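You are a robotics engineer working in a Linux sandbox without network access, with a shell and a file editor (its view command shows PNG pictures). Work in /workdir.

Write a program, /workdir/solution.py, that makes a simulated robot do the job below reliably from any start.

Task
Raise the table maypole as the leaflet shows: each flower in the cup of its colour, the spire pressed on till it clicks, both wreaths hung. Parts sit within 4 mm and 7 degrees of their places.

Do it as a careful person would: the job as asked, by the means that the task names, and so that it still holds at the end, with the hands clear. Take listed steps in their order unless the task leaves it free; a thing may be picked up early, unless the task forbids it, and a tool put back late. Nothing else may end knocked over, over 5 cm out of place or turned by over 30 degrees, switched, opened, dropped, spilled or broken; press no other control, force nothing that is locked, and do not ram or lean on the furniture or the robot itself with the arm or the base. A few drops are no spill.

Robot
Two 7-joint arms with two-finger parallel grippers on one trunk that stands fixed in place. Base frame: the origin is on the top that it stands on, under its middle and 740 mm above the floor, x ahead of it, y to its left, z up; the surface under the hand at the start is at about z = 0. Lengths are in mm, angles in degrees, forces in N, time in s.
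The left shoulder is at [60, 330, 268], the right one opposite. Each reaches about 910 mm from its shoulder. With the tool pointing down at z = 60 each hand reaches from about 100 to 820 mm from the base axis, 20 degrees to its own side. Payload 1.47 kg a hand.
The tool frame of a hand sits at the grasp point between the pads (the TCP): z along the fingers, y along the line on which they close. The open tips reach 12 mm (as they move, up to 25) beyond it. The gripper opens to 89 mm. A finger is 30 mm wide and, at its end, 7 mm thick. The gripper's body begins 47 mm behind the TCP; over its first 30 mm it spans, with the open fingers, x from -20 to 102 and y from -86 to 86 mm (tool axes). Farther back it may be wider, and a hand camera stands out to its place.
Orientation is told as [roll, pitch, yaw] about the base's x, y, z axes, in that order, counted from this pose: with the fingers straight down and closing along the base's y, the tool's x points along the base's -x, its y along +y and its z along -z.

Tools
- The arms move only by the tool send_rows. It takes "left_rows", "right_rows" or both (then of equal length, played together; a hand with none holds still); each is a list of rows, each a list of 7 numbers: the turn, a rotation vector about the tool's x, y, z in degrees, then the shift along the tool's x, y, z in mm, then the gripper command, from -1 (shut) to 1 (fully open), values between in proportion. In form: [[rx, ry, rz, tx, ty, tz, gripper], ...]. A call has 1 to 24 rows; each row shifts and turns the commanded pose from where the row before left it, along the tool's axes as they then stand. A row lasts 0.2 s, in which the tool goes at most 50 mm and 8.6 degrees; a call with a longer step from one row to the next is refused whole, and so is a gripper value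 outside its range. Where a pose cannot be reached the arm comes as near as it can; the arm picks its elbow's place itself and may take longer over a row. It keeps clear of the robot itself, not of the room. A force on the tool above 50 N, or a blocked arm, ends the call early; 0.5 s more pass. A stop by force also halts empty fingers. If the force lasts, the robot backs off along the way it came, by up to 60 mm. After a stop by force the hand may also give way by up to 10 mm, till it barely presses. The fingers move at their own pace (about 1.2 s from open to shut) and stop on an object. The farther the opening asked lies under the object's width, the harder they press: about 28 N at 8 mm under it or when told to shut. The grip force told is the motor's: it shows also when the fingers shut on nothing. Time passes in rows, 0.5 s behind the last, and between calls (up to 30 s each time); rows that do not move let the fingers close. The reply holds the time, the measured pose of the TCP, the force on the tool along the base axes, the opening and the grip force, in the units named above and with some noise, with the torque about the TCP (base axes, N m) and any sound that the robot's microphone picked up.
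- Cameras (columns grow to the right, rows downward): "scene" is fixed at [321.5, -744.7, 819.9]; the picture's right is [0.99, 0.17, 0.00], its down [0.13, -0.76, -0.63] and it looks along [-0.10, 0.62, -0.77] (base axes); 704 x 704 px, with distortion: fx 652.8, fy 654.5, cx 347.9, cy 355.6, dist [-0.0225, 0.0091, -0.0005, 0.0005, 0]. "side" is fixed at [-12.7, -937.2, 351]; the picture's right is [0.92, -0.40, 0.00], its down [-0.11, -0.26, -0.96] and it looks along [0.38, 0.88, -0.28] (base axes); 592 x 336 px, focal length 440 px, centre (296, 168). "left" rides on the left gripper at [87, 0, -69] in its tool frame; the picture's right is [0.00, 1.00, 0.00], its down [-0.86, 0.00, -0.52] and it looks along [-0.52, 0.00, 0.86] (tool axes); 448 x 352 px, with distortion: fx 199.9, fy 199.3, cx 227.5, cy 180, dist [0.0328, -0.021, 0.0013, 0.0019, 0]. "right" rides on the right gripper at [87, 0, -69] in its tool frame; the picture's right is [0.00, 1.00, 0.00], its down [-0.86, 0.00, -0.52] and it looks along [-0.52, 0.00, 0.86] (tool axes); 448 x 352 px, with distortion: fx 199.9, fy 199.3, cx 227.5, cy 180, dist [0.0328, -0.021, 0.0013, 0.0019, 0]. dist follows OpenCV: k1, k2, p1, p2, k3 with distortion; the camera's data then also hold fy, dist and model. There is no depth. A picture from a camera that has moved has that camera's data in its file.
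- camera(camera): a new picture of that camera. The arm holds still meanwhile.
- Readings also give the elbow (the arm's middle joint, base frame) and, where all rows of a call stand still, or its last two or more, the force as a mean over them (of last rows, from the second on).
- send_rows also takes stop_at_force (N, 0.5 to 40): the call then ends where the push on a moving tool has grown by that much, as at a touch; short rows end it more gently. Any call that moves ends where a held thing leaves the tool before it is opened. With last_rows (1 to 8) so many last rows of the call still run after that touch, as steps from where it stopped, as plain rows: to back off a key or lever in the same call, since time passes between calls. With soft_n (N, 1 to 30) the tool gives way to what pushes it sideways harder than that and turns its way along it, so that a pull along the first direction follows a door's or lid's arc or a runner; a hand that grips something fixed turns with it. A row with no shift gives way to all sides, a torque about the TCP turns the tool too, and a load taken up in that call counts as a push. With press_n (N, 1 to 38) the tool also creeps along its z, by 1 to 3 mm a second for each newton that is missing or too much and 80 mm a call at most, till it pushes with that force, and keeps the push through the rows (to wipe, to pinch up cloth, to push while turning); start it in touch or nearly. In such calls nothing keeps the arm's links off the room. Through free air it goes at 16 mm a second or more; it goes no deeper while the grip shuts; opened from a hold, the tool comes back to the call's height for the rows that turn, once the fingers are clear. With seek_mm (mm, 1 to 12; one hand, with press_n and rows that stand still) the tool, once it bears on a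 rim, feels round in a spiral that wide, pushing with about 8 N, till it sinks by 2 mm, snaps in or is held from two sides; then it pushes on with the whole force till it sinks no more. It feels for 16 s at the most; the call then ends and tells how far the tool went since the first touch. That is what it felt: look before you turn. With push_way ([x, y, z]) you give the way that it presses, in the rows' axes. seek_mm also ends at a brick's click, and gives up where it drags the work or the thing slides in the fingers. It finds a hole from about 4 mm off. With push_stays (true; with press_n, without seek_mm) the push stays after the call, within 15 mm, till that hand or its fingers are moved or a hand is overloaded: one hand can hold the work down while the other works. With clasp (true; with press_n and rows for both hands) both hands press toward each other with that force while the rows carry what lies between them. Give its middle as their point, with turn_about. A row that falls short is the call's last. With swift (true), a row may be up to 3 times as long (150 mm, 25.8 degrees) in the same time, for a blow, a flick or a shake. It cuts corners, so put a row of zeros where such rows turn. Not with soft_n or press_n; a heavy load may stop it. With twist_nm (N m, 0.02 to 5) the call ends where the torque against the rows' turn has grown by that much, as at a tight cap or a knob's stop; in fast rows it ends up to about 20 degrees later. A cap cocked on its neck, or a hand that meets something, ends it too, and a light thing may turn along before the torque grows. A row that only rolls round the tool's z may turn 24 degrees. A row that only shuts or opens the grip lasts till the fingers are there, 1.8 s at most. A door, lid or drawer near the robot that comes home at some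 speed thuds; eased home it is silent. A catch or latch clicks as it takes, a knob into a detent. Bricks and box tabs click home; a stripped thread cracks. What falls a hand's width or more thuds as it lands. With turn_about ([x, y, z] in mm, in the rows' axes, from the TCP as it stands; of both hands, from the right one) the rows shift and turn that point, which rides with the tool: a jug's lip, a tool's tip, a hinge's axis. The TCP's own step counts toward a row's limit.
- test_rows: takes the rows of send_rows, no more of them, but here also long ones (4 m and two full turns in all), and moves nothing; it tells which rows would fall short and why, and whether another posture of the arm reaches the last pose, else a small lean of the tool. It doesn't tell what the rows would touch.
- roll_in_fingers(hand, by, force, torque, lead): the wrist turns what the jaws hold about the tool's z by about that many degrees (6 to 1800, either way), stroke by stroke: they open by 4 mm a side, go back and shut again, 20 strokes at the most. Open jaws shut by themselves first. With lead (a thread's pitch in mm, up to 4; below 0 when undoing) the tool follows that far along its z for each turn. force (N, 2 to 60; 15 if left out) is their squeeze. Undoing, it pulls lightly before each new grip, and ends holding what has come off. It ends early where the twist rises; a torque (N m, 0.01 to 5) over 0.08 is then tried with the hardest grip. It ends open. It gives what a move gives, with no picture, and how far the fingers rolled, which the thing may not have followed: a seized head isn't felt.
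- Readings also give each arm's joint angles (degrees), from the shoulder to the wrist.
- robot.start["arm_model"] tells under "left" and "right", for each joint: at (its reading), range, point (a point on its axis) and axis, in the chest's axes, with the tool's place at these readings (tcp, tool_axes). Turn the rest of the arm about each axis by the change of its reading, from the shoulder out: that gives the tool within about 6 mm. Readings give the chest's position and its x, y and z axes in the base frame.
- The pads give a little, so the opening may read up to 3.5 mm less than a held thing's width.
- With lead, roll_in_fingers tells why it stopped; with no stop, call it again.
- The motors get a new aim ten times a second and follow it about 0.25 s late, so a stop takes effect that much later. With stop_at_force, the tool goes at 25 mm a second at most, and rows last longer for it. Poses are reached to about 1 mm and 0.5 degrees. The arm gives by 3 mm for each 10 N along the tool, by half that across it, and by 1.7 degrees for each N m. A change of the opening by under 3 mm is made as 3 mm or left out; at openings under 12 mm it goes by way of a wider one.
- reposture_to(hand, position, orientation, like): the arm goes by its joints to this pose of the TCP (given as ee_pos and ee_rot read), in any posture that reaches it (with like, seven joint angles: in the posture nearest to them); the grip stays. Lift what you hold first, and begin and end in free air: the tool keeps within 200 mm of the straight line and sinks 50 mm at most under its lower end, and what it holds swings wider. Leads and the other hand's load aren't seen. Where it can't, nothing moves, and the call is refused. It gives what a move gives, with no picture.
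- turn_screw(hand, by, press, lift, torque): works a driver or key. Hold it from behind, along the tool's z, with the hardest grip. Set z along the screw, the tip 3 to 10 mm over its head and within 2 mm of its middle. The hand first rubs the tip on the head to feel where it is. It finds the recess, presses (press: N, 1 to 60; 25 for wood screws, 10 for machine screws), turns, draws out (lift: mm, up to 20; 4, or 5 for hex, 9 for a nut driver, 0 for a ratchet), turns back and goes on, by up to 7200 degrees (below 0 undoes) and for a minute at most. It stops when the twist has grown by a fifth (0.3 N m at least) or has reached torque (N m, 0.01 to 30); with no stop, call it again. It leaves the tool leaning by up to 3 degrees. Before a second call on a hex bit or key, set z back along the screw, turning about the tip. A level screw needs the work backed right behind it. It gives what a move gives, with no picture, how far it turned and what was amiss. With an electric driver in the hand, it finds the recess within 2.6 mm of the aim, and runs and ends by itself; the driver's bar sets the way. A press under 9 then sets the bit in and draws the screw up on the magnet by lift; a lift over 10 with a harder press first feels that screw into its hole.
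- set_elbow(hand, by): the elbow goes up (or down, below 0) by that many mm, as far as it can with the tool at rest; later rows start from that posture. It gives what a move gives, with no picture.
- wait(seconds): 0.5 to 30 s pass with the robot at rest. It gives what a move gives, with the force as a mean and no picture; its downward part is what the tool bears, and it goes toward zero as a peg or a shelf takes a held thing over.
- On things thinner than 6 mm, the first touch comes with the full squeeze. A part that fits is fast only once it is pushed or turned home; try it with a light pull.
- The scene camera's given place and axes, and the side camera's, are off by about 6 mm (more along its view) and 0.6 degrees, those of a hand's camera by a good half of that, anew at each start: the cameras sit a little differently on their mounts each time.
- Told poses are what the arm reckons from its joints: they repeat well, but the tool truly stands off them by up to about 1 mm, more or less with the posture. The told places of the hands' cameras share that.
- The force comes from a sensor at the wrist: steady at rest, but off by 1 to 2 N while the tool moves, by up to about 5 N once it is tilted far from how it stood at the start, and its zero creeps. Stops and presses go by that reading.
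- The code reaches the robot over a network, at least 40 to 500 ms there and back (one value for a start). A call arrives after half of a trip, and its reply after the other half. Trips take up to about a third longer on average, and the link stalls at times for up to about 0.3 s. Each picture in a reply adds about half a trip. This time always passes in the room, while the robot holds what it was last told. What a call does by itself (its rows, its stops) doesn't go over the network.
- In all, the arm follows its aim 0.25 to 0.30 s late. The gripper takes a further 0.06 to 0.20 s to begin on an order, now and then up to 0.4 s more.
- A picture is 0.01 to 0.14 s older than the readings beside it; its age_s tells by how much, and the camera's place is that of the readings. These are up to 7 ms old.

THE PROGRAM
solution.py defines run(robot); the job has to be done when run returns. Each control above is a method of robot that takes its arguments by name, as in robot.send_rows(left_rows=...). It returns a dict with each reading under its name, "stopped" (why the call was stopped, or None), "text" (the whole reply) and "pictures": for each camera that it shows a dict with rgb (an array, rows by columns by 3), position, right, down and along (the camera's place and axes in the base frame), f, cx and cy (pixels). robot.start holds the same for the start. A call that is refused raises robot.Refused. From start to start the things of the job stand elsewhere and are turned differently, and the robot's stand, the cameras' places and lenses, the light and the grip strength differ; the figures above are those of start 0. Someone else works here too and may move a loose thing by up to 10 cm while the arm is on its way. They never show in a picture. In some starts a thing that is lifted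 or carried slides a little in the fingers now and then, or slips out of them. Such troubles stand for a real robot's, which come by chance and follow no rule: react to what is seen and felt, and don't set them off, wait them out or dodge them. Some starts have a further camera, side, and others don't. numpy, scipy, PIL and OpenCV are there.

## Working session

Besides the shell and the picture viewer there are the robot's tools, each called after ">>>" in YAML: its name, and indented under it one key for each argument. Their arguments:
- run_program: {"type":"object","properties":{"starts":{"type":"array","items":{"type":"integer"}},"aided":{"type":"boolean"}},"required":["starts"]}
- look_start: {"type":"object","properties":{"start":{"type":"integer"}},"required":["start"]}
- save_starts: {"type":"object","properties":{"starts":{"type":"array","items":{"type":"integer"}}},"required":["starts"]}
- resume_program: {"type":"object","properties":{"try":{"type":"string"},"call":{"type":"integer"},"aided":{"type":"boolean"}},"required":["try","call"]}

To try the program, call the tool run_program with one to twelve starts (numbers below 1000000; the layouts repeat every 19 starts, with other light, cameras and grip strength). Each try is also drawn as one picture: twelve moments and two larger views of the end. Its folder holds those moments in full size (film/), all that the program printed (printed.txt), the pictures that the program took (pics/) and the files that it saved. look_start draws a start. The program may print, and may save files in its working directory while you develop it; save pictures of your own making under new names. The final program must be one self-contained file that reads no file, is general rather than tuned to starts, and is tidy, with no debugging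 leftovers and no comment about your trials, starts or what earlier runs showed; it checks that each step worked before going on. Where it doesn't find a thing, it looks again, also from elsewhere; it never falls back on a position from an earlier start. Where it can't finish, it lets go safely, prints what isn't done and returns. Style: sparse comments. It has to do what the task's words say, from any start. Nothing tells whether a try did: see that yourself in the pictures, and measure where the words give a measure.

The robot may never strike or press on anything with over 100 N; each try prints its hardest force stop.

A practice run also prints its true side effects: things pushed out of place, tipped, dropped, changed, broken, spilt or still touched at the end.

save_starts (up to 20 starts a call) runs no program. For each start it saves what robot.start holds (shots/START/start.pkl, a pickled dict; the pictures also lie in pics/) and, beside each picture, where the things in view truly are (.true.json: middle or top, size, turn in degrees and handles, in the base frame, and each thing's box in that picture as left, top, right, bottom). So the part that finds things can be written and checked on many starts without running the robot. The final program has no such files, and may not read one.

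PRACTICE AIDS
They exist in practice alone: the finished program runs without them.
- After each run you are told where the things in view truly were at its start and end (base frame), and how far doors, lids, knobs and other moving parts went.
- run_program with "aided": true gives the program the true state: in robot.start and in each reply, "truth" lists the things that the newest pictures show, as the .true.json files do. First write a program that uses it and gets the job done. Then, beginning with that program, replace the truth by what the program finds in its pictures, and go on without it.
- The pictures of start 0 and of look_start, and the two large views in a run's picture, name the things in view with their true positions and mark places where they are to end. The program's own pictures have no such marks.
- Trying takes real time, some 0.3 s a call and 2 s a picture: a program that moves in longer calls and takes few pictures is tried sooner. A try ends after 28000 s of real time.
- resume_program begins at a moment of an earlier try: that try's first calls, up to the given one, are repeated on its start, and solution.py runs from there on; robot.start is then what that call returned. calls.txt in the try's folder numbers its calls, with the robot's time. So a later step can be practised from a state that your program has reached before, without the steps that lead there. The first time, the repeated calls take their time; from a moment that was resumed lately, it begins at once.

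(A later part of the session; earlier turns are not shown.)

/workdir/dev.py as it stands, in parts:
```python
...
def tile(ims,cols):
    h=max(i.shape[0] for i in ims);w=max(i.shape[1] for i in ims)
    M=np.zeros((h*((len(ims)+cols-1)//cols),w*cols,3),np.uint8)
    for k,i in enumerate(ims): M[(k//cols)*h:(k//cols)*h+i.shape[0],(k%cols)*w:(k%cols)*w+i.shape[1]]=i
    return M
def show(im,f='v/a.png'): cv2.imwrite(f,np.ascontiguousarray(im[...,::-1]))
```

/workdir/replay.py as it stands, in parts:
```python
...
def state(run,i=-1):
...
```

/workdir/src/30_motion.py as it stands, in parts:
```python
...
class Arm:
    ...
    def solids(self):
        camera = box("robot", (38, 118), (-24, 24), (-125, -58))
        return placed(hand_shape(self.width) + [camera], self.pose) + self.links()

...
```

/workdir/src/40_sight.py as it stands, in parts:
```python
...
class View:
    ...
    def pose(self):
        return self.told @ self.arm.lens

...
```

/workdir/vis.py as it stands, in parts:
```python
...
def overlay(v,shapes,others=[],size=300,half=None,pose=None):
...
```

```bash
cd /workdir && cat src/50_parts.py
```

```text
# ---------------------------------------------------------------- the things on the table

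FLAT, UPRIGHT, LYING = (1, 1, 0, 0, 0, 1), (1, 1, 1, 0.05, 0.05, 1), (1, 1, 1, 0.35, 0.35, 1)


def lattice(xs, ys, zs):
    return np.array(list(itertools.product(xs, ys, zs)), float)


def circle(radius, z, count=6, at=(0, 0)):
    a = np.arange(count) * 2 * np.pi / count
    return np.column_stack([at[0] + radius * np.cos(a), at[1] + radius * np.sin(a), np.full(count, z)])


class Thing:
    """A probe is a colour, a weight and points that show it; a rest is a way to lie, and what is then free."""
    patch, yaw_step, rests = 0, 10, [(np.eye(4), FLAT)]
    spins, doubt, reaches = (0,), (8, 8, 8, 4, 4, 4), (9, 6, 4, 3)
    pose = None

    @property
    def looks(self):
        return self.shape

    def hints(self):
        """Poses to try besides those of its rests."""
        return []

    def orient(self, pose, views, others):
        """Chooses between poses that have nearly the same outline."""
        return pose

    def solids(self):
        return [] if self.pose is None else placed(self.shape, self.pose)

    def marks(self, pose=None):
        marks = np.vstack([points for _, weight, points in self.probes if weight > 0])
        return put(self.pose if pose is None else pose, marks)

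    def middle(self):
        return self.marks().mean(axis=0)


class Leaflet(Thing):
    name, shape, heights = "leaflet", leaflet_shape(), (30, 80, 130)
    looks = shape[:1]
    probes = [("paper", 1, put(shape[0].T, lattice(np.linspace(-200, 200, 5), [-4], np.linspace(-144, 144, 4)))),
              ("paper", -0.3, put(shape[0].T, lattice(np.linspace(-200, 200, 5), [-4], (-168, 168)))),
              ("paper", -0.3, put(shape[0].T, lattice((-224, 224), [-4], np.linspace(-144, 144, 4))))]


class FlowerBoard(Thing):
    name, shape, heights = "flower board", flower_board_shape(), (23,)
    looks = shape[1:]
    probes = [("pale", 0.8, lattice((-108, -75, -45, -15, 15, 45, 75, 108), (-117, -103, -47, -33), [23])),
              ("pale", -0.3, lattice((-124, 124), (-110, -40), [23])),
              ("pale", -0.3, lattice((-90, 0, 90), (-90, -60, -20), [23])),
              ("board", 0.2, lattice((-100, 0, 100), (60, 130), [9]))]


class Foot(Thing):
    name, shape, heights = "foot", foot_shape(), (32,)
    reaches, seated = (8, 4, 2, 1), True
    probes = [(c, 0.1, circle(7, CUP_TOP, 4, cup_at(c))) for c in COLOURS[1:] + COLOURS[:1]]
    probes.append(("moss", 0.3, circle(32, 20, 7)))


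class Part(Thing):
    """A part goes to its site on its base by the steps of its route, which are offsets in the site's frame."""
    patch, yaw_step, heights = 45, 20, (8, 18, 30, 44, 58, 72)
    doubt, reaches = (4, 4, 4, 8, 8, 20), (5, 3, 1.5, 1)
    # Where on the pads a part may lie: across them and along them.
    offsets = [(x, z) for x in (0, -5, 5, -9, 9) for z in (11.5, 14, 16.5, 19, 21, 22.3)]
    # How it may move when seated: mm and degrees, about its pivot.
    play, pivot = (1, 1, 1, 2.5, 2.5, 4), (0, 0, 8)
    seated, in_hand, width, home, tries = False, None, 0.0, None, 0

    def __init__(self, base):
        self.base = base

    def site(self, base=None):
        """Its place on its base, as that stands or in the given pose."""
        return self.site_on(self.base.pose if base is None else base)

    def true_site(self):
        """Its place when the pole stands true to the foot."""
        return self.site(self.base.true_site() if isinstance(self.base, Part) else None)

    def seat(self, site):
        return min(self.seats, key=lambda seat: apart(site @ seat, self.pose)[1])

    def miss(self, site):
        """How far its middle lies from where it would be at the site, and by how much it is turned."""
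        goal = site @ self.seat(site)
        twist = turn_of(inv(goal) @ self.pose) * (1, 1, len(self.seats) < 12)
        return np.linalg.norm(put(goal @ inv(self.pose), self.middle()) - self.middle()), np.linalg.norm(twist)

    def settle(self):
        """Sets its pose back on its seat, turned as it is."""
        site = self.site()
        self.pose = frame(put(site @ self.seat(site), self.pivot) - self.pose[:3, :3] @ self.pivot, self.pose[:3, :3])

    def is_near(self, site, distance, degrees):
        return self.pose is not None and np.all(np.array(self.miss(site)) < (distance, degrees))

    def is_in(self):
        """Whether it is on its seat, however it leans there."""
        site = self.site()
        gap = np.linalg.norm(put(site @ self.seat(site), self.pivot) - put(self.pose, self.pivot))
        return gap < 6 and self.miss(site)[1] < 32

    def hints(self):
        poses = [self.pose] + ([self.site() @ self.seats[0]] if self.base.seated and self.tries else [])
        return [pose for pose in poses if pose is not None]

    def up(self):
        return self.pose[2, :3]

    def closing_lines(self, step):
        """Turns about a rod's own axis that put y level, or at every step if it stands."""
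        if abs(self.up()[2]) > 0.85:
            return [turn(Z, 90 + a) for a in range(0, 360, step)]
        return [turn(Z, heading(self.up()) + a) for a in (0, 180)]

    def end_holds(self, height):
        """Holds from above that close along a lying rod's axis."""
        top = self.up() * (1, 1, 0)
        return [along((0, 0, height), top, np.cross(way, top)) for way in (Z, -Z) if abs(self.up()[2]) < 0.5]

    def grips(self):
        """For each hold its width and the choice of (cost, tool pose in the part's frame)."""
        for cost, hold, width, offsets in self.holds():
            if (self.pose @ hold)[2, 2] > 0.45:
                yield width, [(cost + 1.5 * abs(x - offsets[0][0]) + 3 * abs(z - offsets[0][1]),
                               hold @ frame(R=DOWN) @ shift(-x, 0, -z)) for x, z in offsets]

    def lie(self, in_hand):
        """How it is turned when laid aside."""
        return frame(R=self.home[:3, :3])

    def balls(self, T):
        points = np.concatenate([s.edges[::max(1, len(s.edges) // 24), 0] for s in self.shape])
        points = put(T, points[::max(1, len(points) // 70)])
        return np.column_stack([points, np.ones(len(points))])


class Flower(Part):
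    spins, route = (0, 20, 40), [(0, 0, 28), (0, 0, 15.5)]
    rests = [(np.eye(4), UPRIGHT), (turn(Y, 76), LYING), (turn(Y, 180), UPRIGHT)]
    seats = [turn(Z, a) for a in range(0, 360, 60)]

    def __init__(self, base, colour):
        super().__init__(base)
        self.name, self.colour, self.shape = colour + " flower", colour, flower_shape(colour)
        self.probes = [(colour, 0.7, circle(9, 41)), ("green", 0.3, lattice([0], [0], (3, 9, 15, 21, 27)))]

    def site_on(self, base):
        return base @ shift(*cup_at(self.colour), CUP_FLOOR)

    def lie(self, in_hand):
        if self.home[2, 2] > -0.85:
            return super().lie(in_hand)
        return turn(Y, 76) @ turn(Z, -heading(in_hand[2, :3]))

    def holds(self):
        for line, side in itertools.product(self.closing_lines(60), (1, -1)):
            for lean in (0, 20, 40, 52, 64, 76, 92, 108, 122)[side < 0:]:
                yield 1.2 * lean + 200 * (lean > 80), shift(z=40.5) @ line @ turn(Y, side * lean), 25.5, self.offsets
            yield 300, shift(z=15) @ line @ turn(Y, side * 76), 6.2, [(0, 19), (0, 21)]
            for lean in (128, 120, 136):
                yield 300 + abs(lean - 128), shift(z=12) @ line @ turn(Y, side * lean), 6.2, [(-side * 7, 19)]
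        for hold, lean in itertools.product(self.end_holds(40.7), (0, -22, 22, -44, 44)):
            yield 350 + abs(lean), hold @ turn(Y, lean), 8.4, [(x, 30) for x in (0, -7, 7)]


class Mast(Part):
    name, shape, yaw_step = "mast", mast_shape(), 10
    spins, route = (0, 45, 90, 135), [(0, 0, 36), (0, 0, 24)]
    play = (1, 1, 0.3, 2, 2, 1.5)
    rests = [(turn(Y, 90), LYING)]
    seats = [np.eye(4), turn(Z, 180)]
    probes = [("green", 0.75, lattice((-4, 4), [0], np.linspace(27, 172, 8))),
              ("pale", 0.25, lattice([0], [0], (5, 12, 19, 181, 188)))]

    def site_on(self, base):
        return base @ shift(z=CUP_FLOOR)

    def settle(self):
        super().settle()
        self.pose = along(self.pose[:3, 3], self.pose[:3, 2], self.base.pose[:3, 0])

    def holds(self):
        for h, line, side in itertools.product(range(40, 161, 20), self.closing_lines(30), (1, -1)):
            for lean in (55, 70, 85, 110, 128):
                yield abs(h - 100) + lean - 55, shift(z=h) @ line @ turn(Y, side * lean), 16.0, self.offsets


class Crossbar(Part):
    name, shape, yaw_step = "crossbar", crossbar_shape(), 10
    doubt, route = (4, 4, 4, 10, 6, 6), [(0, 0, 38), (0, 0, 18)]
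    rests = [(turn(X, roll), LYING) for roll in (0, 90, 180, 270)]
    seats = [np.eye(4)]
    probes = [("green", 0.75, lattice(np.linspace(-91, 91, 8), (-5, 5), [8])),
              ("gold", 0.25, lattice((-HOOK_OUT, HOOK_OUT), [10], (-8, -18, -28)))]

    def site_on(self, base):
        facing = base[:3, 0] @ self.base.base.pose[:3, 0]
        return base @ turn(Z, 0 if facing > 0 else 180) @ shift(z=SHOULDER)

    def orient(self, pose, views, others):
        """End for end it differs only in the side that the hooks hang from."""
        def shown(T):
            points, seen = put(T, lattice((-HOOK_OUT, HOOK_OUT), [10], range(-32, 13, 4))), []
            for view in views:
                pixels = view.project(points)
                screens = placed(self.shape[:1], T) + others + view.blockers
                free = hits(view.pose[:3, 3], points, screens).min(axis=1) > 1
                columns, rows = np.round(pixels[free & view.inside(pixels)]).astype(int).T
                seen += list(cv2.dilate(view.likeness("gold"), np.ones((3, 3)))[rows, columns])
            return sum(seen) / (len(seen) + 5) + 0.2 * (self.pose is not None and apart(T, self.pose)[1] < 45)

        return max((pose, pose @ turn(Z, 180)), key=shown)

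    def holds(self):
        for x, roll, flip, lean in itertools.product((0, -48, 48), (0, 90, 270), (0, 180), (0, -30, 30)):
            if x or not roll:
                hold = shift(x, 0, BAR_HEIGHT / 2) @ turn(X, roll) @ turn(Z, flip) @ turn(Y, lean)
                yield abs(x) + abs(lean), hold, 16.0 if roll else 17.5, self.offsets[2:]


class Spire(Part):
    name, shape = "spire", spire_shape()
    play, route = (1, 1, 1.5, 1, 1, 0), [(0, 0, 26), (0, 0, 15)]
    rests = [(turn(Y, 87), LYING), (np.eye(4), UPRIGHT)]
    seats = [turn(Z, a) for a in range(0, 360, 20)]
    probes = [("green", 0.6, lattice((-3, 3), [0], (3, 15, 27, 39, 51))),
              ("gold", 0.4, np.vstack([circle(6, 66, 4), (0, 0, 75)]))]

    def site_on(self, base):
        return base @ shift(z=PIN_FOOT)

    def settle(self):
        self.pose = self.site()

    def holds(self):
        for line, lean in itertools.product(self.closing_lines(30), (-60, 60, -74, 74, -87, 87)):
            for cost, h, width in ((0, 30, 14.7), (20, 20, 14.7), (120, 65, 21.4)):
                yield cost + abs(lean) - 60, shift(z=h) @ line @ turn(Y, lean), width, self.offsets
        for hold in self.end_holds(SPIRE_LENGTH / 2):
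            yield 350, hold, SPIRE_LENGTH, [(x, z) for x in (0, -6, 6) for z in (11.5, 13)]


class Wreath(Part):
    name, shape = "wreath", wreath_shape()
    doubt, route = (4, 4, 4, 10, 10, 0), [(0, -35, 12), (0, 0, 12)]
    play, pivot = (2, 2, 2, 3, 3, 3), (0, 0, 0)
    rests = [(turn(X, 90), LYING), (np.eye(4), LYING)]
    seats = [turn(X, flip) @ turn(Z, a) for flip in (90, -90) for a in range(0, 360, 10)]
    probes = [("green", 1, circle(WREATH_RING, 0, 10)), ("green", -0.3, circle(4, 0, 3))]

    def __init__(self, base, end):
        super().__init__(base)
        self.end = end

    def site_on(self, base):
        return level(base @ shift(self.end * HOOK_OUT, 0, HOOK_FLOOR)) @ shift(z=WREATH_TUBE - WREATH_RING - 1)

    def holds(self):
        if abs(self.up()[2]) < 0.7:
            for face, side, lean in itertools.product((Z, -Z), (-26, 26), (0, -20, 20)):
                top = self.up() * (1, 1, 0)
                yield abs(lean), along((0, 0, 0), top, np.cross(face, top)) @ turn(Y, lean), 11.5, [(side, 27)]
        else:
            for yaw, lean in itertools.product(range(0, 360, 30), (0, -18, 18, -40, 40)):
                hold = turn(X, 90 - 90 * np.sign(self.up()[2])) @ turn(Z, yaw) @ turn(Y, lean)
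                yield abs(lean), hold, 56.0, [(x, z) for x in (0, -8, 8, -12, 12) for z in (16.5, 18, 19)]


class PoleBoard(Thing):
    name, shape, heights, patch = "pole board", pole_board_shape(), (25, 45, 62), 45
    load = [(Mast, along((-99.5, -69, 25), X, Z)), (Crossbar, shift(z=54)),
            (Wreath, shift(-55, 90, 37) @ turn(X, 90)), (Wreath, shift(55, 90, 37) @ turn(X, 90))]
    looks = [s for kind, T in load for s in placed(kind.shape, T)]
    probes = [("green", 1, np.vstack([put(T, kind.probes[0][2][::3]) for kind, T in load])),
              ("green", -0.3, lattice((0, -110, 110), [90], (25, 45)))]
```

```bash
cd /workdir && awk '{split($3,a,"#"); if (a[2]>=52 && a[2]<=215) print}' runs/024_start39/log.txt | cut -c1-190 | grep -v "^.*creep False" | head -70; ls runs/024_start39; cat runs/024_start39/printed.txt | tail -30
```

```text
   64    9 #52 calib left [10, 11, 12, 13, 14] [-3.4  0.6  2.5] [-0.   0.3 -0.4] foot@[ 321. -156.   21.] err[ 1.5 -1.3 -0.5] tilt 0.0/0 yaw 172/172.0
   97   10 #71 calib right [15, 16, 17, 18, 19] [ 2.3 -3.3  0.9] [-0.1  0.1  0.4] foot@[ 320. -156.   21.] err[ 0.7 -1.  -0.5] tilt 0.0/0 yaw 171/172.0
   97   13 #71 find spire True [16, 17, 18, 19] 0.64 0.78 spire@[254. 272.  17.] err[ 0.4 -0.5 -1.5] tilt 86.2/87 yaw 20/-160.0
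   97   17 #71 find white flower True [16, 17, 18, 19] 0.46 0.74 white flower@[411. 138.  31.] err[ 1.5  0.1 -0.9] tilt 0.8/0 yaw 29/-31.0
   97   22 #71 find blue flower True [16, 17, 18, 19] 0.46 0.71 blue flower@[289. 114.  32.] err[ 0.2 -0.2  0.1] tilt 1.6/0 yaw 35/-85.0
   97   26 #71 find yellow flower True [16, 17, 18, 19] 0.66 0.90 yellow flower@[223.  99.  32.] err[ 0.1 -0.3 -0.1] tilt 1.2/0 yaw -110/10.0
   97   31 #71 find red flower True [16, 17, 18, 19] 0.70 0.94 red flower@[162. -25.  23.] err[ 0.  -0.4  0.3] tilt 0.7/0 yaw 64/5.0
   97   37 #71 find purple flower True [16, 17, 18, 19] 0.59 0.83 purple flower@[275.  54.  32.] err[ 0.6 -0.9  0.2] tilt 1.5/0 yaw 108/167.0
   97   41 #71 find orange flower True [16, 17, 18, 19] 0.61 0.90 orange flower@[314. 196.  32.] err[ 0.1 -0.1  0. ] tilt 1.5/0 yaw 103/103.0
   97   44 #71 find pink flower True [16, 17, 18, 19] 0.35 0.74 pink flower@[  8. 226.  24.] err[ 0.9 -1.3  0.7] tilt 1.6/0 yaw -48/132.0
  141   46 #82 find white flower True [20, 21, 22] 0.63 0.96 white flower@[411. 138.  32.] err[ 1.5 -0.4  0.4] tilt 0.3/0 yaw 30/-31.0
  141   48 #83 grip left (0, 25.5, np.float64(39.5), array([411.6, 137.6,  61.4,   0.1,   0.3,  59.7]), array([ 0. ,  0. , 22.8]))
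  162   48 #93 took True white flower 25.3 [ 13.6  -3.2  15.1 140.4   1.2  43.  -92.4]
  164   48 #95 FAULT drop white flower [422.6 141.4 123.9]
  168   48 #97 TROUBLE in work the white flower slipped from the fingers
  174   49 #100    reposture left
  194   50 #113   refit [24, 25, 26, 27] 0.79/1733 foot@[ 320. -156.   22.] err[ 0.7 -0.7 -0.3] tilt 0.0/0 yaw 171/172.0 [0.3 0. ]
  194   50 #113 REVIEW
  215   53 #125 find blue flower True [28, 29, 30] 0.67 0.95 blue flower@[290. 113.  33.] err[ 1.  -0.6  0.5] tilt 0.6/0 yaw 95/-85.0
  215   56 #129 grip left (0, 25.5, np.float64(39.5), array([290.3, 113.6,  61.5,  -0.3,   0.5, 125. ]), array([ 0. ,  0. , 22.8]))
  237   56 #139 took True blue flower 24.9 [ -3.8 -28.6  48.6 155.5  29.4  48.5 -34.5]
  239   56 #141 FAULT drop blue flower [279.1  96.4 151.3]
  241   56 #142    heard thud
  243   56 #143 TROUBLE in work the blue flower slipped from the fingers
  250   56 #146    reposture left
  270   58 #159   refit [32, 33, 34, 35] 0.59/1730 foot@[ 320. -156.   22.] err[-8.2 54.4 -0.4] tilt 0.0/0 yaw 171/170.0 [0.2 0. ]
  270   58 #159 REVIEW
  291   61 #172 find yellow flower True [36, 37, 38] 0.61 0.91 yellow flower@[224.  98.  33.] err[ 1.1 -1.   0.6] tilt 0.1/0 yaw -50/10.0
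  291   62 #172 find blue flower True [36, 37, 38] 0.60 0.73 blue flower@[288. 112.  18.] err[ 2.  -0.7  0.1] tilt 75.1/76 yaw 87/112.0
  291   63 #172 find purple flower True [36, 37, 38] 0.65 0.81 purple flower@[313.  96.  17.] err[ 1.9 -0.3 -0.5] tilt 76.0/76 yaw 126/13.0
  291   65 #176 grip left (0, 25.5, np.float64(39.5), array([224. ,  97.9,  61.6,   0.1,  -0.1,  40.4]), array([-0. ,  0. , 22.8]))
  314   65 #185 took True yellow flower 24.9 [  13.6  -36.5   44.5  161.3   32.    51.1 -109.3]
  318   66 #188   refit [40] 0.02/219 foot@[ 320. -156.   22.] err[-8.2 54.4 -0.4] tilt 0.0/0 yaw 171/170.0 [1.9 1. ]
  318   66 #188   refit [40] 0.66/109 yellow flower@[ 261. -161.   71.] err[ 1.5 -0.5  0.1] tilt 0.2/1 yaw -69/-9.0 [0.4 0.1]
  347   68 #204   refit [41, 42, 43, 44] 0.04/1721 foot@[ 320. -156.   22.] err[-8.2 54.4 -0.4] tilt 0.0/0 yaw 171/170.0 [4.  0.8]
  359   69 #213 find foot True [45, 46, 47] 0.63 0.79 foot@[ 328. -211.   22.] err[-0.5 -1.5 -0.5] tilt 0.0/0 yaw 170/170.0
calls.txt
film
film.png
log.txt
pics
printed.txt
snaps.pkl
solution.py
the white flower slipped from the fingers
the blue flower slipped from the fingers
the red flower slipped from the fingers
the purple flower slipped from the fingers
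the white flower slipped from the fingers
the left arm fell short
the purple flower slipped from the fingers
the mast would not go in
the mast would not go in
the mast would not go in
the mast would not go in
The maypole stands.
```

```bash
cd /workdir && cat replay.py vis.py | head -90; cat src/40_sight.py | sed -n 120,284p
```

```text
from vis import *
import sys
def state(run,i=-1):
    d=(glob.glob(f'runs/{run}') or glob.glob(f'runs/{run}*'))[0]; s=int(d.split('start')[1].split('_')[0])
    r=F(); r.start=pickle.load(open(f'shots/{s%19}/start.pkl','rb')); r.Refused=KeyError; r.test_rows=lambda **k:{'text':''}
    j=Job(r); S=pickle.load(open(d+'/snaps.pkl','rb'))
    def at(i):
        p=S[i]
        for k,a in enumerate((j.rig.left,j.rig.right)): a.joints,a.pose,a.aim,a.width,a.lens,a.load=p['joints'][k],p['poses'][k],p['poses'][k],p['widths'][k],p['lens'][k],None
        for t,(P,se,H) in zip(j.scene.furniture+j.scene.parts,p['things']):
            t.pose=P
            if se is not None: t.seated,t.in_hand=se,H
    def view(k):
        at(k); v=View(S[k]['pic'],getattr(j.rig,S[k]['side'])); v.raw=S[k]['pic']['rgb']; v.index=k; at(i); return v
    at(i); return j,view,S
import subprocess,pickle,time,importlib.util,os
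import glob
open('lib.py','w').write(''.join(open(p).read() for p in sorted(glob.glob('src/[1-8]*.py'))))
from lib import *
from dev import tile,show
np.set_printoptions(precision=2,suppress=True,linewidth=170)
class F: pass
def load(s,run='014'):
    r=F(); r.start=pickle.load(open(f'shots/{s%19}/start.pkl','rb')); g=Rig(r)
    P=pickle.load(open(f'runs/{run}_start{s}/data.pkl','rb'))['pics']; V=[]
    for p in P:
        for a,j,T in zip((g.left,g.right),p['joints'],p['poses']): a.joints,a.pose=j,T
        v=View(p['pic'],getattr(g,p['side'])); v.name=p['name']; v.raw=p['pic']['rgb']; V.append(v)
    T={}
    for p in P:
        for t in p['truth']:
            n=t['name']
            if n=='wooden wreath':
                if any(k.startswith(n) and abs(T[k]['centre'][1]-t['centre'][1])<20 for k in T): continue
                n+=str(sum(k.startswith(n) for k in T))
            T[n]=t
    return g,V,T
def overlay(v,shapes,others=[],size=300,half=None,pose=None):
    allp=np.concatenate([s.edges[:,0] for s in shapes[0]]); px=v.project(allp,pose); c=(px.min(0)+px.max(0))/2; h=half or min(220,max(np.ptp(px,axis=0).max()/2*1.15+4,12))
    k=size/(2*h); M=np.array([[k,0,size/2-k*c[0]],[0,k,size/2-k*c[1]]]); im=cv2.warpAffine(v.raw,M,(size,size),flags=cv2.INTER_CUBIC)
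    for i,sh in enumerate(shapes):
        p,n,col,cr=v.outline(sh,sum(shapes[:i]+shapes[i+1:],others))
        if not len(p): continue
        q=v.project(p,pose); gap,cl=v.find_edges(q,n,col,cr,2.5)
        for a,g_,c_ in zip(q,gap,cl):
            a=a@M[:,:2].T+M[:,2]
            cv2.circle(im,(int(a[0]*8),int(a[1]*8)),9,(0,255,255) if c_>0.2 and abs(g_)<1.2 else (255,0,0) if c_>0.2 else (255,0,255),-1,cv2.LINE_AA,3)
    return im
def calibrate(g,V,T,show_=False):
    ft=T['maypole foot']; foot=shift(*ft['centre'][:2])@turn(Z,ft['yaw']); out=[]
    for a in (g.left,g.right):
        vs=[v for v in V if v.arm is a and v.name=='foot']
        G=Guess(foot_shape(),foot,(5,5,0.01,0.01,0.01,3))
        a.lens=a.lens@fit([G],vs,[],[(vs,np.array([3,3,3,.3,.3,.3]))],(6,4,2,1,1))[0]
        if show_: print(a.side,G.pose[:3,3]-foot[:3,3],round(heading(G.pose[:3,0])-ft['yaw'],2),round(G.match,2),a.lens[:3,3],turn_of(a.lens))
        out.append(G.pose)
    return out
                free &= depth > np.where(crease & (colours[owner] != "dark"), 1.0, -2.5)
        points, way, out = points[free], way[free], out[free]
        pixels = self.project(points)
        normals = unit(self.project(points + 0.1 * way) - pixels)[:, ::-1] * (1, -1)
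        normals *= np.sign(np.sum(normals * (self.project(points + 0.1 * out) - pixels), axis=1))[:, None]
        return points, normals, colours[owner[free]], crease[free]

    def find_edges(self, pixels, normals, colours, creases, reach):
        """For each pixel the edge of its colour along its normal: how far off it lies, and how clear it is."""
        steps = np.arange(-np.ceil(reach) - 2, np.ceil(reach) + 2.1, 0.5)
        at = (pixels[:, None] + steps[:, None] * normals[:, None]).astype(np.float32)
        rgb = cv2.remap(self.rgb, at, None, cv2.INTER_CUBIC, borderMode=cv2.BORDER_REPLICATE)
        like = np.zeros(at.shape[:2])
        for colour in set(colours):
            like[colours == colour] = cv2.remap(self.likeness(colour), at[colours == colour], None, cv2.INTER_LINEAR)
        slope = np.linalg.norm(rgb[:, 4:] - rgb[:, :-4], axis=2)
        before, here, after = slope[:, 1:-3], slope[:, 2:-2], slope[:, 3:-1]
        inner, outer = np.maximum(like[:, :-8], like[:, 2:-6]), like[:, 8:]
        bright = rgb.max(axis=2) + 8
        darker = np.clip(3 * (1 - bright[:, 8:] / bright[:, :-8]), 0, 1) * (creases & (colours != "dark"))[:, None]
        unlike = 1 - np.where(colours == "wood", 0.4, 0.8)[:, None] * outer
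        clear = inner * np.maximum(darker, unlike) * here / (here + 14)
        clear *= (here >= before) & (here > after)
        best = np.argmax(clear * np.exp(-0.7 * (steps[4:-4] / reach) ** 2), axis=1)
        before, here, after, clear = (v[np.arange(len(best)), best] for v in (before, here, after, clear))
        fraction = np.clip((after - before) / np.maximum(2 * here - before - after, 1e-6), -1, 1)
        return steps[4:-4][best] + 0.25 * fraction, clear


class Guess:
    """A pose of a shape and how far it may be off: mm along and degrees about the given axes, at the pivot."""

    def __init__(self, shape, pose, doubt, pivot=None, axes=np.eye(4)):
        self.shape, self.first, self.doubt = shape, pose, np.array(doubt, float)
        pivot = np.mean([s.T[:3, 3] for s in shape], axis=0) if pivot is None else pivot
        self.hinge = frame(put(pose, pivot), axes[:3, :3])
        self.pose, self.match, self.total, self.merit = pose, 0.0, 0, 0.0

    def moved(self, six):
        return self.hinge @ nudge(six * self.doubt) @ inv(self.hinge) @ self.first


def fit(guesses, views, others, slack=(), reaches=(5, 3, 1.5, 1, 1)):
    """Moves the guesses till their outlines lie on the edges in the views. Each reach (mm) is one round.

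    slack lists (views, doubt) for cameras whose place may be off too; their corrections are returned."""
    group = {id(v): len(guesses) + k for k, (members, _) in enumerate(slack) for v in members}
    x = np.zeros((len(guesses) + len(slack), 6))

    def camera(view, x):
        k = group.get(id(view))
        return view.pose if k is None else view.pose @ nudge(x[k] * slack[k - len(guesses)][1])

    for reach in reaches:
        shapes = [placed(g.shape, g.pose) for g in guesses]
        rows, gaps, weights, scales, owners = [np.zeros((0, x.size))], [[]], [[]], [[]], [[]]
        for (i, g), view in itertools.product(enumerate(guesses), views):
            points, normals, colours, creases = view.outline(shapes[i], sum(shapes[:i] + shapes[i + 1:], others))
            if len(points) < 4:
                continue
            local = put(inv(g.pose), points)
            pixels = view.project(points, camera(view, x))
            per_mm = view.focal[0] / np.median((points - view.pose[:3, 3]) @ view.pose[:3, 2])
            gap, clear = view.find_edges(pixels, normals, colours, creases, max(2.0, reach * per_mm))
            J = np.zeros((len(points),) + x.shape)
            for k, n in itertools.product({i, group.get(id(view), i)}, range(6)):
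                y = x.copy()
                y[k, n] += 0.01
                motion = view.project(put(g.moved(y[i]), local), camera(view, y)) - pixels
                J[:, k, n] = 100 * np.sum(motion * normals, axis=1)
            rows.append(J.reshape(len(points), -1))
            gaps.append(gap)
            weights.append(clear)
            scales.append(np.full(len(gap), max(0.6, 0.3 * reach * per_mm, 0.45 * per_mm)))
            owners.append(np.full(len(gap), i))
        J, gap, clear, scale, owner = (np.concatenate(v) for v in (rows, gaps, weights, scales, owners))
        step = np.zeros(x.size)
        for relax in (3, 2, 1.5, 1, 1):
            w = clear / (1 + ((gap - J @ step) / (relax * scale)) ** 2) / (relax * scale / 0.6)
            normal = J.T @ (w[:, None] * J) + np.eye(x.size)
            step = np.linalg.solve(normal, J.T @ (w * gap) - x.ravel())
        x += step.reshape(x.shape)
        good = (clear > 0.2) & (np.abs(gap - J @ step) < 2 * scale)
        for i, g in enumerate(guesses):
            g.pose, g.total = g.moved(x[i]), np.sum(owner == i)
            g.match = np.sum(good & (owner == i)) / (g.total + 5)
    return [nudge(x[len(guesses) + k] * doubt) for k, (_, doubt) in enumerate(slack)]


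def peaks(points, values, spacing, count):
    chosen = []
    for i in np.argsort(-values)[:3000]:
        if len(chosen) == count or values[i] < max(0.1, 0.35 * values.max()):
            break
        if all(np.linalg.norm(points[i] - points[j]) > spacing for j in chosen):
            chosen.append(i)
    return points[chosen]


def search(thing, views, known, spot=None, radius=140.0):
    """Likely poses of a thing that rests on the table, or near the spot, as (score, pose, freedom), the best first."""
    maps = {(id(v), c): v.evidence(c, known, thing.patch) for v in views for c, _, _ in thing.probes}

    def support(colour, points):
        total, count = np.zeros(points.shape[:-1]), np.zeros(points.shape[:-1])
        for v in views:
            pixels = np.round(v.project(points))
            seen = v.inside(pixels)
            pixels = np.where(seen[..., None], pixels, 0).astype(int)
            value = maps[id(v), colour][pixels[..., 1], pixels[..., 0]]
            seen &= np.isfinite(value)
            total += np.where(seen, value, 0)
            count += seen
        return (total + 0.1) / (count + 0.7)

    def score(poses):
        return sum(weight * support(c, spread(poses, points)).mean(axis=1) for c, weight, points in thing.probes)

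    def climb(best, free):
        for stride in np.geomspace(max(5, size / 15), 1.5, 6):
            scatter = np.repeat([stride, min(12, 150 * stride / size)], 3) * free
            steps = np.vstack([np.zeros(6), dice.normal(0, 1, (100, 6)) * scatter])
            centre = put(best, anchors.mean(axis=0))
            tries = np.tile(best, (len(steps), 1, 1))
            tries[:, :3, 3] -= centre
            tries[:, :3] = Rotation.from_rotvec(steps[:, 3:], degrees=True).as_matrix() @ tries[:, :3]
            tries[:, :3, 3] += centre + steps[:, :3]
            values = score(tries)
            best = tries[values.argmax()]
        return values.max(), best, np.array(free)

    (x0, x1), (y0, y1) = TABLE if spot is None else [(v - radius, v + radius) for v in spot[:2]]
    key, _, anchors = thing.probes[0]
    grid = np.stack(np.meshgrid(np.arange(x0, x1, 6), np.arange(y0, y1, 6), thing.heights), axis=-1).reshape(-1, 3)
    size, dice = np.linalg.norm(np.ptp(anchors, axis=0)), np.random.default_rng(0)
    seeds = peaks(grid, support(key, grid), max(22, size / 5), 7)
    found = [climb(pose, np.full(6, 0.35)) for pose in thing.hints()]
    for rest, free in thing.rests if len(seeds) else ():
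        turned = np.array([turn(Z, yaw) @ rest for yaw in range(0, 360, thing.yaw_step)])
        picks = np.repeat(turned, len(anchors), axis=0)
        picks[:, :3, 3] -= spread(turned, anchors).reshape(-1, 3)
        poses = np.concatenate([frame(seed) @ picks for seed in seeds])
        if not free[2]:
            poses[:, 2, 3] = rest[2, 3]
        scores, refined = score(poses), []
        for _ in range(4):
            best = poses[scores.argmax()]
            scores[np.abs(spread(poses, anchors) - put(best, anchors)).mean(axis=(1, 2)) < max(8, size / 15)] = 0
            refined.append(climb(best, free))
        found += sorted(refined, key=lambda f: -f[0])[:2]
    return sorted(found, key=lambda f: -f[0])


def recognise(thing, views, others, spot=None, radius=140.0):
    """The best guess for a thing at rest, or None. Its merit joins how well the colours and the edges agree."""
    found, guesses = search(thing, views, others, spot, radius), []
    for score, pose, free in found:
        if score > max(0.15, 0.7 * found[0][0]):
            for spin in thing.spins:
                doubt = np.minimum(3 * free, 1) * thing.doubt + 0.01
                guess = Guess(thing.looks, pose @ turn(Z, spin), doubt, axes=pose)
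                fit([guess], views, others, reaches=thing.reaches)
                guess.merit = guess.match * score
                guesses.append(guess)
    return max(guesses, key=lambda g: g.merit, default=None)
```

```bash
cd /workdir && export OMP_NUM_THREADS=1 && cat > t35.py <<'E'
from replay import *
j,view,S=state('024_start39',214)
sc=j.scene; m=sc.mast; arm=j.rig.right
m.pose=arm.pose@m.in_hand; arm.load=m
vs=[view(214),view(213),view(212),view(210),view(211)]
m.pose=arm.pose@m.in_hand
ims=[overlay(v,[m.solids(),sc.foot.solids()],sc.solids(m,sc.foot),size=420) for v in vs[:2]]
ims+=[cv2.resize(v.raw,(535,420))[:,57:477] for v in vs[:2]]
show(tile(ims,2))
E
python t35.py
```

```text
(no output)
```

View /workdir/v/a.png

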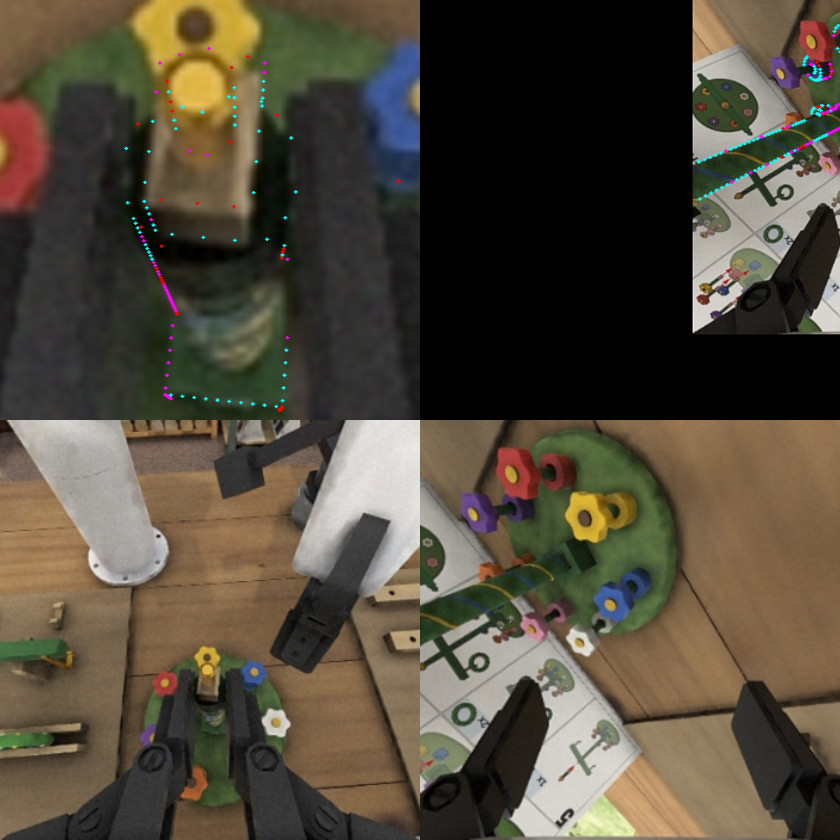

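```bash
cd /workdir && sed -n 95,411p src/30_motion.py
```

```text
class Path:
    """A line through tool vectors; a degree counts as 5 mm."""

    def __init__(self, knots):
        self.knots = np.array(knots)
        step = np.diff(self.knots, axis=0)
        size = np.maximum(np.linalg.norm(step[:, :3], axis=1), 5 * np.linalg.norm(step[:, 3:], axis=1))
        self.marks = np.r_[0, np.cumsum(size + 1e-6)]
        self.length = self.marks[-1]

    def at(self, s):
        return np.column_stack([np.interp(s, self.marks, k) for k in self.knots.T])

    def then(self, poses):
        knots = list(self.knots)
        for T in poses:
            v = tool_vector(T)
            v[5] = knots[-1][5] + wrap(v[5] - knots[-1][5])
            knots.append(v)
        return Path(knots)

    def steps(self, size):
        cuts = [np.linspace(a, b, int(np.ceil((b - a) / size)) + 1)[1:]
                for a, b in zip(self.marks, self.marks[1:]) if b - a > 1e-3]
        return np.concatenate(cuts) if cuts else self.marks[-1:]


class Arm:
    SAMPLES = 44

    def __init__(self, rig, side):
        self.rig, self.side = rig, side
        self.sign = 1 if side == "left" else -1
        start = rig.robot.start
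        model = start["arm_model"][side]
        chest = frame(start["chest position"], np.array(start["chest axes"]).T)
        self.zero, self.limits = np.array(model["at"]), np.array(model["range"], float)
        self.limits[3, 0] = max(self.limits[3, 0], LEAST_BEND)
        self.points = put(chest, model["point"])
        self.axes = unit(np.array(model["axis"]) @ chest[:3, :3].T)
        self.tool = chest @ frame(model["tcp"], np.array(model["tool_axes"]).T)
        self.skews = np.array([np.cross(np.eye(3), a) for a in self.axes])
        self.aim, self.opening, self.load, self.lens = None, FULL_OPEN, None, np.eye(4)
        self.trail, self.barred = [], []
        self.read(start)
        self.ready_pose = looking_down((380, self.sign * 500, 320), self.sign * 70)
        self.ready_joints = self.solve(self.ready_pose, np.array([-25, -30, 0, 130, 0, 75, -130.0]))

    def read(self, reply):
        key = self.side + "_"
        R = Rotation.from_euler("xyz", reply[key + "ee_rot"], degrees=True).as_matrix() @ DOWN
        self.pose = frame(reply[key + "ee_pos"], R)
        self.joints = np.array(reply[key + "joint angles"], float)
        self.width = reply[key + "gripper_width"]
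        if self.aim is None or np.any(np.array(apart(self.aim, self.pose)) > (2.5, 1.0)):
            self.aim = self.pose

    def forward(self, q):
        a = np.radians(q - self.zero)[..., None, None]
        turns = np.eye(3) + np.sin(a) * self.skews + (1 - np.cos(a)) * (self.skews @ self.skews)
        R, t = np.tile(np.eye(3), (len(q), 1, 1)), np.zeros((len(q), 3))
        points, axes = np.empty((len(q), 7, 3)), np.empty((len(q), 7, 3))
        for i in range(7):
            points[:, i], axes[:, i] = R @ self.points[i] + t, R @ self.axes[i]
            R = R @ turns[:, i]
            t = points[:, i] - R @ self.points[i]
        return R @ self.tool[:3, 3] + t, R @ self.tool[:3, :3], points, axes

    def step_toward(self, q, T):
        p, R, points, axes = self.forward(q)
        miss = np.column_stack([(T[:, :3, 3] - p) / 300, np.cross(R, T[:, :3, :3], axis=1).sum(axis=2) / 2])
        J = np.concatenate([np.cross(axes, p[:, None] - points) / 300, axes], axis=2)
        gain = np.linalg.solve(J.transpose(0, 2, 1) @ J + 1e-4 * np.eye(6), miss[..., None])
        return q + np.clip(np.degrees((J @ gain)[..., 0]), -25, 25), np.linalg.norm(miss, axis=1) * 300

    def solve(self, T, q):
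        q = q[None]
        for _ in range(40):
            q, _ = self.step_toward(q, T[None])
        return q[0]

    def predict(self, q, paths):
        """The joint angles along each path as the arm will choose them, and a cost: inf if it cannot follow."""
        T = tool_frames(np.array([p.at(np.linspace(0, p.length, self.SAMPLES)) for p in paths]))
        q, track, worst = np.tile(q, (len(paths), 1)), [], np.zeros(len(paths))
        for i in range(self.SAMPLES):
            q, _ = self.step_toward(q, T[:, i])
            q, miss = self.step_toward(q, T[:, i])
            worst = np.maximum(worst, miss)
            track.append(q)
        track = np.stack(track, axis=1)
        room = np.minimum(track - self.limits[:, 0], self.limits[:, 1] - track)
        needed = np.minimum(room[:, :1] - 0.5, [8, 6, 8, 3, 8, 6, 7])
        tight = (np.maximum(0, 1 - room[:, 3:].min(axis=1) / [30, 30, 30, 18, 30, 30, 30]) ** 2).sum(axis=1)
        travel = np.abs(np.diff(track, axis=1)).max(axis=2).sum(axis=1)
        twist = np.abs(track[:, -1, 2]) + 0.3 * np.abs(track[:, -1, 4]) + 5 * np.maximum(0, 20 - track[:, -1, 5])
        cost = 0.3 * travel + 150 * tight + 0.3 * twist + 0.05 * np.array([p.length for p in paths])
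        return track, np.where((room >= needed).all(axis=(1, 2)) & (worst < 6), cost, np.inf)

    def bones(self, q):
        _, R, points, axes = self.forward(q)
        shoulder, elbow, wrist, flange = points[:, 1], points[:, 3], points[:, 4], points[:, 6]
        back = axes[:, 4] * np.sign(np.sum(axes[:, 4] * (elbow - wrist), axis=1))[:, None]
        return [(shoulder, elbow, 62), (elbow, wrist + 250 * back, 58), (wrist + 250 * back, wrist, 58),
                (wrist - 22 * axes[:, 5], wrist + 22 * axes[:, 5], 54),
                (flange - 112 * R[:, :, 2], flange - 10 * R[:, :, 2], 46)]

    def link_balls(self, q):
        balls = [(a + (b - a) * u, r) for (a, b, r), n in zip(self.bones(q)[1:], (2, 7, 2, 4))
                 for u in np.linspace(0, 1, n)]
        return np.stack([c for c, _ in balls], axis=1), np.array([r for _, r in balls], float)

    def links(self):
        return [capsule(a[0], b[0], r) for a, b, r in self.bones(self.joints[None])]

    def blockers(self):
        """What of the robot may stand in the way of this hand's camera."""
        other = self.rig.other(self)
        return placed(hand_shape(self.width), self.pose) + self.links()[:2] + other.solids()

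    def solids(self):
        camera = box("robot", (38, 118), (-24, 24), (-125, -58))
        return placed(hand_shape(self.width) + [camera], self.pose) + self.links()

    def link_gaps(self, tracks, solids):
        return clearance(*self.link_balls(tracks.reshape(-1, 7)), solids).reshape(tracks.shape[:-1])

    def row(self, step, opening=None):
        grip = np.clip(2 * (opening or self.opening) / FULL_OPEN - 1, -1, 1)
        return [float(v) for v in (*turn_of(step), *step[:3, 3], grip)]

    def rows(self, path, size, opening=None):
        poses = [self.aim, *tool_frames(path.at(path.steps(size)))]
        return [self.row(inv(A) @ B, opening) for A, B in zip(poses, poses[1:])]

    def still(self, count):
        return [self.row(np.eye(4))] * count

    def can_follow(self, path, opening=None):
        size = max(60.0, path.length / max(1, 23 - len(path.marks)))
        try:
            reply = self.rig.robot.test_rows(**{self.side + "_rows": self.rows(path, size, opening)})
        except self.rig.robot.Refused:
            return False
        return "would fall short" not in reply["text"]

    def is_barred(self, pose):
        return any(np.all(np.array(apart(pose, T)) < (4, 8)) for T in self.barred)

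    def send(self, rows, **options):
        reply = self.rig.robot.send_rows(**{self.side + "_rows": rows}, **options)
        for row in rows:
            self.aim = self.aim @ frame(row[3:6], turn(row[:3])[:3, :3])
        if reply["stopped"] or "press_n" in options:
            self.aim = None
        self.rig.read(reply)
        if self.load and self.width < max(1.5, self.load.width - 5):
            raise Trouble(f"the {self.unload().name} slipped from the fingers")
        return reply

    def unload(self):
        part, self.load = self.load, None
        part.pose, part.in_hand = self.pose @ part.in_hand, None
        return part

    def follow(self, path, size=38.0, mend=True):
        rows = self.rows(path, size) + self.still(1)
        for i in range(0, len(rows), 24):
            reply = self.send(rows[i:i + 24])
            if reply["stopped"]:
                raise Trouble(f"the {self.side} arm was stopped: {reply['stopped']}")
        goal = tool_frames(path.knots[-1])
        if np.any(np.array(apart(self.pose, goal)) > (4, 2)):
            if not mend or apart(self.pose, goal)[0] > 15:
                raise Trouble(f"the {self.side} arm fell short")
            self.follow(self.line(goal), size, False)

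    def line(self, *poses):
        return Path([tool_vector(self.aim)]).then(poses)

    def move(self, *poses, size=30.0):
        self.follow(self.line(*poses), size)

    def feel(self, goal, force=5.0, size=3.0):
        """Moves toward the goal till something pushes back; tells whether something did."""
        rows = self.rows(self.line(goal), size) + self.still(1)
        return any(self.send(rows[i:i + 24], stop_at_force=force)["stopped"] for i in range(0, len(rows), 24))

    def creep(self, goal, within=0.7):
        """Feels its way to the goal, making up for what the joints' friction leaves; tells whether it touched."""
        way, drift = unit(goal[:3, 3] - self.aim[:3, 3]), np.zeros(3)
        for short in [s for s in (6, 2) if s + 1 < apart(self.aim, goal)[0]] + [0] * 4:
            if self.feel(frame(drift - short * way) @ goal):
                return True
            miss = goal[:3, 3] - short * way - self.pose[:3, 3]
            if not short and np.linalg.norm(miss - 0.7 * (miss @ way) * way) < within:
                break
            drift += 0.8 * miss
        return False

    def press(self, way, force, rows=2, **options):
        way = [float(v) for v in self.pose[:3, :3].T @ way]
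        return self.send(self.still(rows), press_n=force, push_way=way, **options)

    def grip(self, opening, rows=1):
        self.opening = min(opening, FULL_OPEN)
        self.send(self.still(rows))

    def open_wide(self, solids):
        if self.load is None and self.opening < FULL_OPEN and hand_gap([self.pose], FULL_OPEN, solids)[0] > 5:
            self.grip(FULL_OPEN)

    def routes(self, start, goal, detours):
        """Candidate ways between two tool poses: up, across and down, or else by points picked at random."""
        a, b = tool_vector(start), tool_vector(goal)
        near = a[5] + wrap(b[5] - a[5])
        for yaw in (near, near - 360 * np.sign(near - a[5] or 1)):
            b = np.r_[b[:5], yaw]
            for _ in range(detours):
                yield Path([a, self.detour(a, b), self.detour(b, a), b])
            if detours:
                continue
            if np.linalg.norm(a[:3] - b[:3]) < 260:
                yield Path([a, b])
            for height in (140, 220, 305, 390):
                up, over = (np.r_[v[:2], max(v[2], height), v[3:]] for v in (a, b))
                yield Path([a, up, over, b])
                mid = (up + over) / 2
                yield Path([a, up, np.r_[max(mid[0] + 30, 410), mid[1] * 0.7, mid[2], 0, 0, mid[5]], over, b])

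    def detour(self, a, b):
        dice = self.rig.dice
        back = -tool_frames(a)[:3, 2] * dice.uniform(0, 120)
        place = a[:3] + back + np.r_[dice.normal(0, 1, 2) * dice.uniform(0, 110), dice.uniform(0, 220)]
        place[2] = min(place[2], max(a[2], 380))
        return np.r_[place, a[3:5] * dice.uniform(0, 1), a[5] + (b[5] - a[5]) * dice.uniform(0, 0.5)]

    def ways(self, options, solids, width, load=None, start=None, rounds=3):
        """Yields (index, path, path with the further poses, cost, last joints) for clear ways, the cheapest first.

        An option is (cost, pose to travel to, poses that are to follow in straight lines)."""
        pose, joints = start or (self.aim, self.joints)
        solids = solids + self.rig.other(self).solids()
        for k in range(rounds if options else 0):
            found = []
            for i, (_, goal, after) in enumerate(options):
                gate = frame(35 * unit(goal[:3, 3] - after[0][:3, 3])) @ goal if after else goal
                paths = [p.then([goal]) for p in self.routes(pose, gate, k and max(3, 80 // len(options)))]
                found += [(i, p, p.then(after)) for p in paths]
            tracks, costs = self.predict(joints, [whole for _, _, whole in found])
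            costs = costs + [options[i][0] for i, _, _ in found]
            best = np.argsort(costs)[:min(250, np.isfinite(costs).sum())]
            if not len(best):
                continue
            gaps = self.link_gaps(tracks[best][:, 1::3], solids)
            costs = costs[best] + 3 * (25 - gaps[:, -1]) + (25 - gaps.min(axis=1))
            least = min(3.0, self.link_gaps(joints[None], solids)[0] - 2)
            for m in np.argsort(costs):
                i, path, whole = found[best[m]]
                track = tracks[best[m]]
                if gaps[m].min() > least and is_clear(path, solids, width, load):
                    if self.link_gaps(track, solids).min() > least:
                        yield i, path, whole, costs[m], track[-1]

    def travel(self, options, solids, rounds=3):
        """Goes to the best option that can be reached and returns its index, or None."""
        load = self.load and self.load.balls(self.load.in_hand)
        for i, path, whole, *_ in itertools.islice(self.ways(options, solids, self.width, load, rounds=rounds), 14):
            if self.can_follow(whole):
                self.follow(path)
                self.trail.append(path)
                return i
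        return None

    def retrace(self, solids):
        """Goes back along the last way it came, if that is still clear."""
        if not self.trail:
            return False
        path = self.line(*tool_frames(self.trail[-1].at(np.r_[0, self.trail[-1].steps(300)][::-1])))
        if not (is_clear(path, solids + self.rig.other(self).solids(), self.width) and self.can_follow(path)):
            return False
        self.follow(path)
        self.trail.pop()
        return True

    def is_ready(self):
        return np.abs(self.joints - self.ready_joints).max() < 25

    def park(self, solids):
        """Goes to the side and takes the ready posture there; tells whether it got there."""
        spots = [(abs(yaw), self.ready_pose @ turn(Z, yaw), []) for yaw in (0, -60, 60, -120, 120)]
        while not self.is_ready() and self.travel(spots, solids, rounds=6) is None:
            if not self.retrace(solids):
                return False
        self.trail = []
        if not self.is_ready():
            rpy = Rotation.from_matrix(self.ready_pose[:3, :3] @ DOWN).as_euler("xyz", degrees=True)
            with contextlib.suppress(self.rig.robot.Refused):
                self.rig.read(self.rig.robot.reposture_to(hand=self.side, position=self.ready_pose[:3, 3].tolist(),
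                                                          orientation=rpy.tolist(), like=self.ready_joints.tolist()))
        return True


class Rig:
    def __init__(self, robot):
        self.robot, self.dice, self.sounds = robot, np.random.default_rng(0), ""
        self.left, self.right = Arm(self, "left"), Arm(self, "right")

    def other(self, arm):
        return self.right if arm is self.left else self.left

    def read(self, reply):
        self.left.read(reply)
        self.right.read(reply)
        self.sounds += str(reply.get("heard", ""))
```

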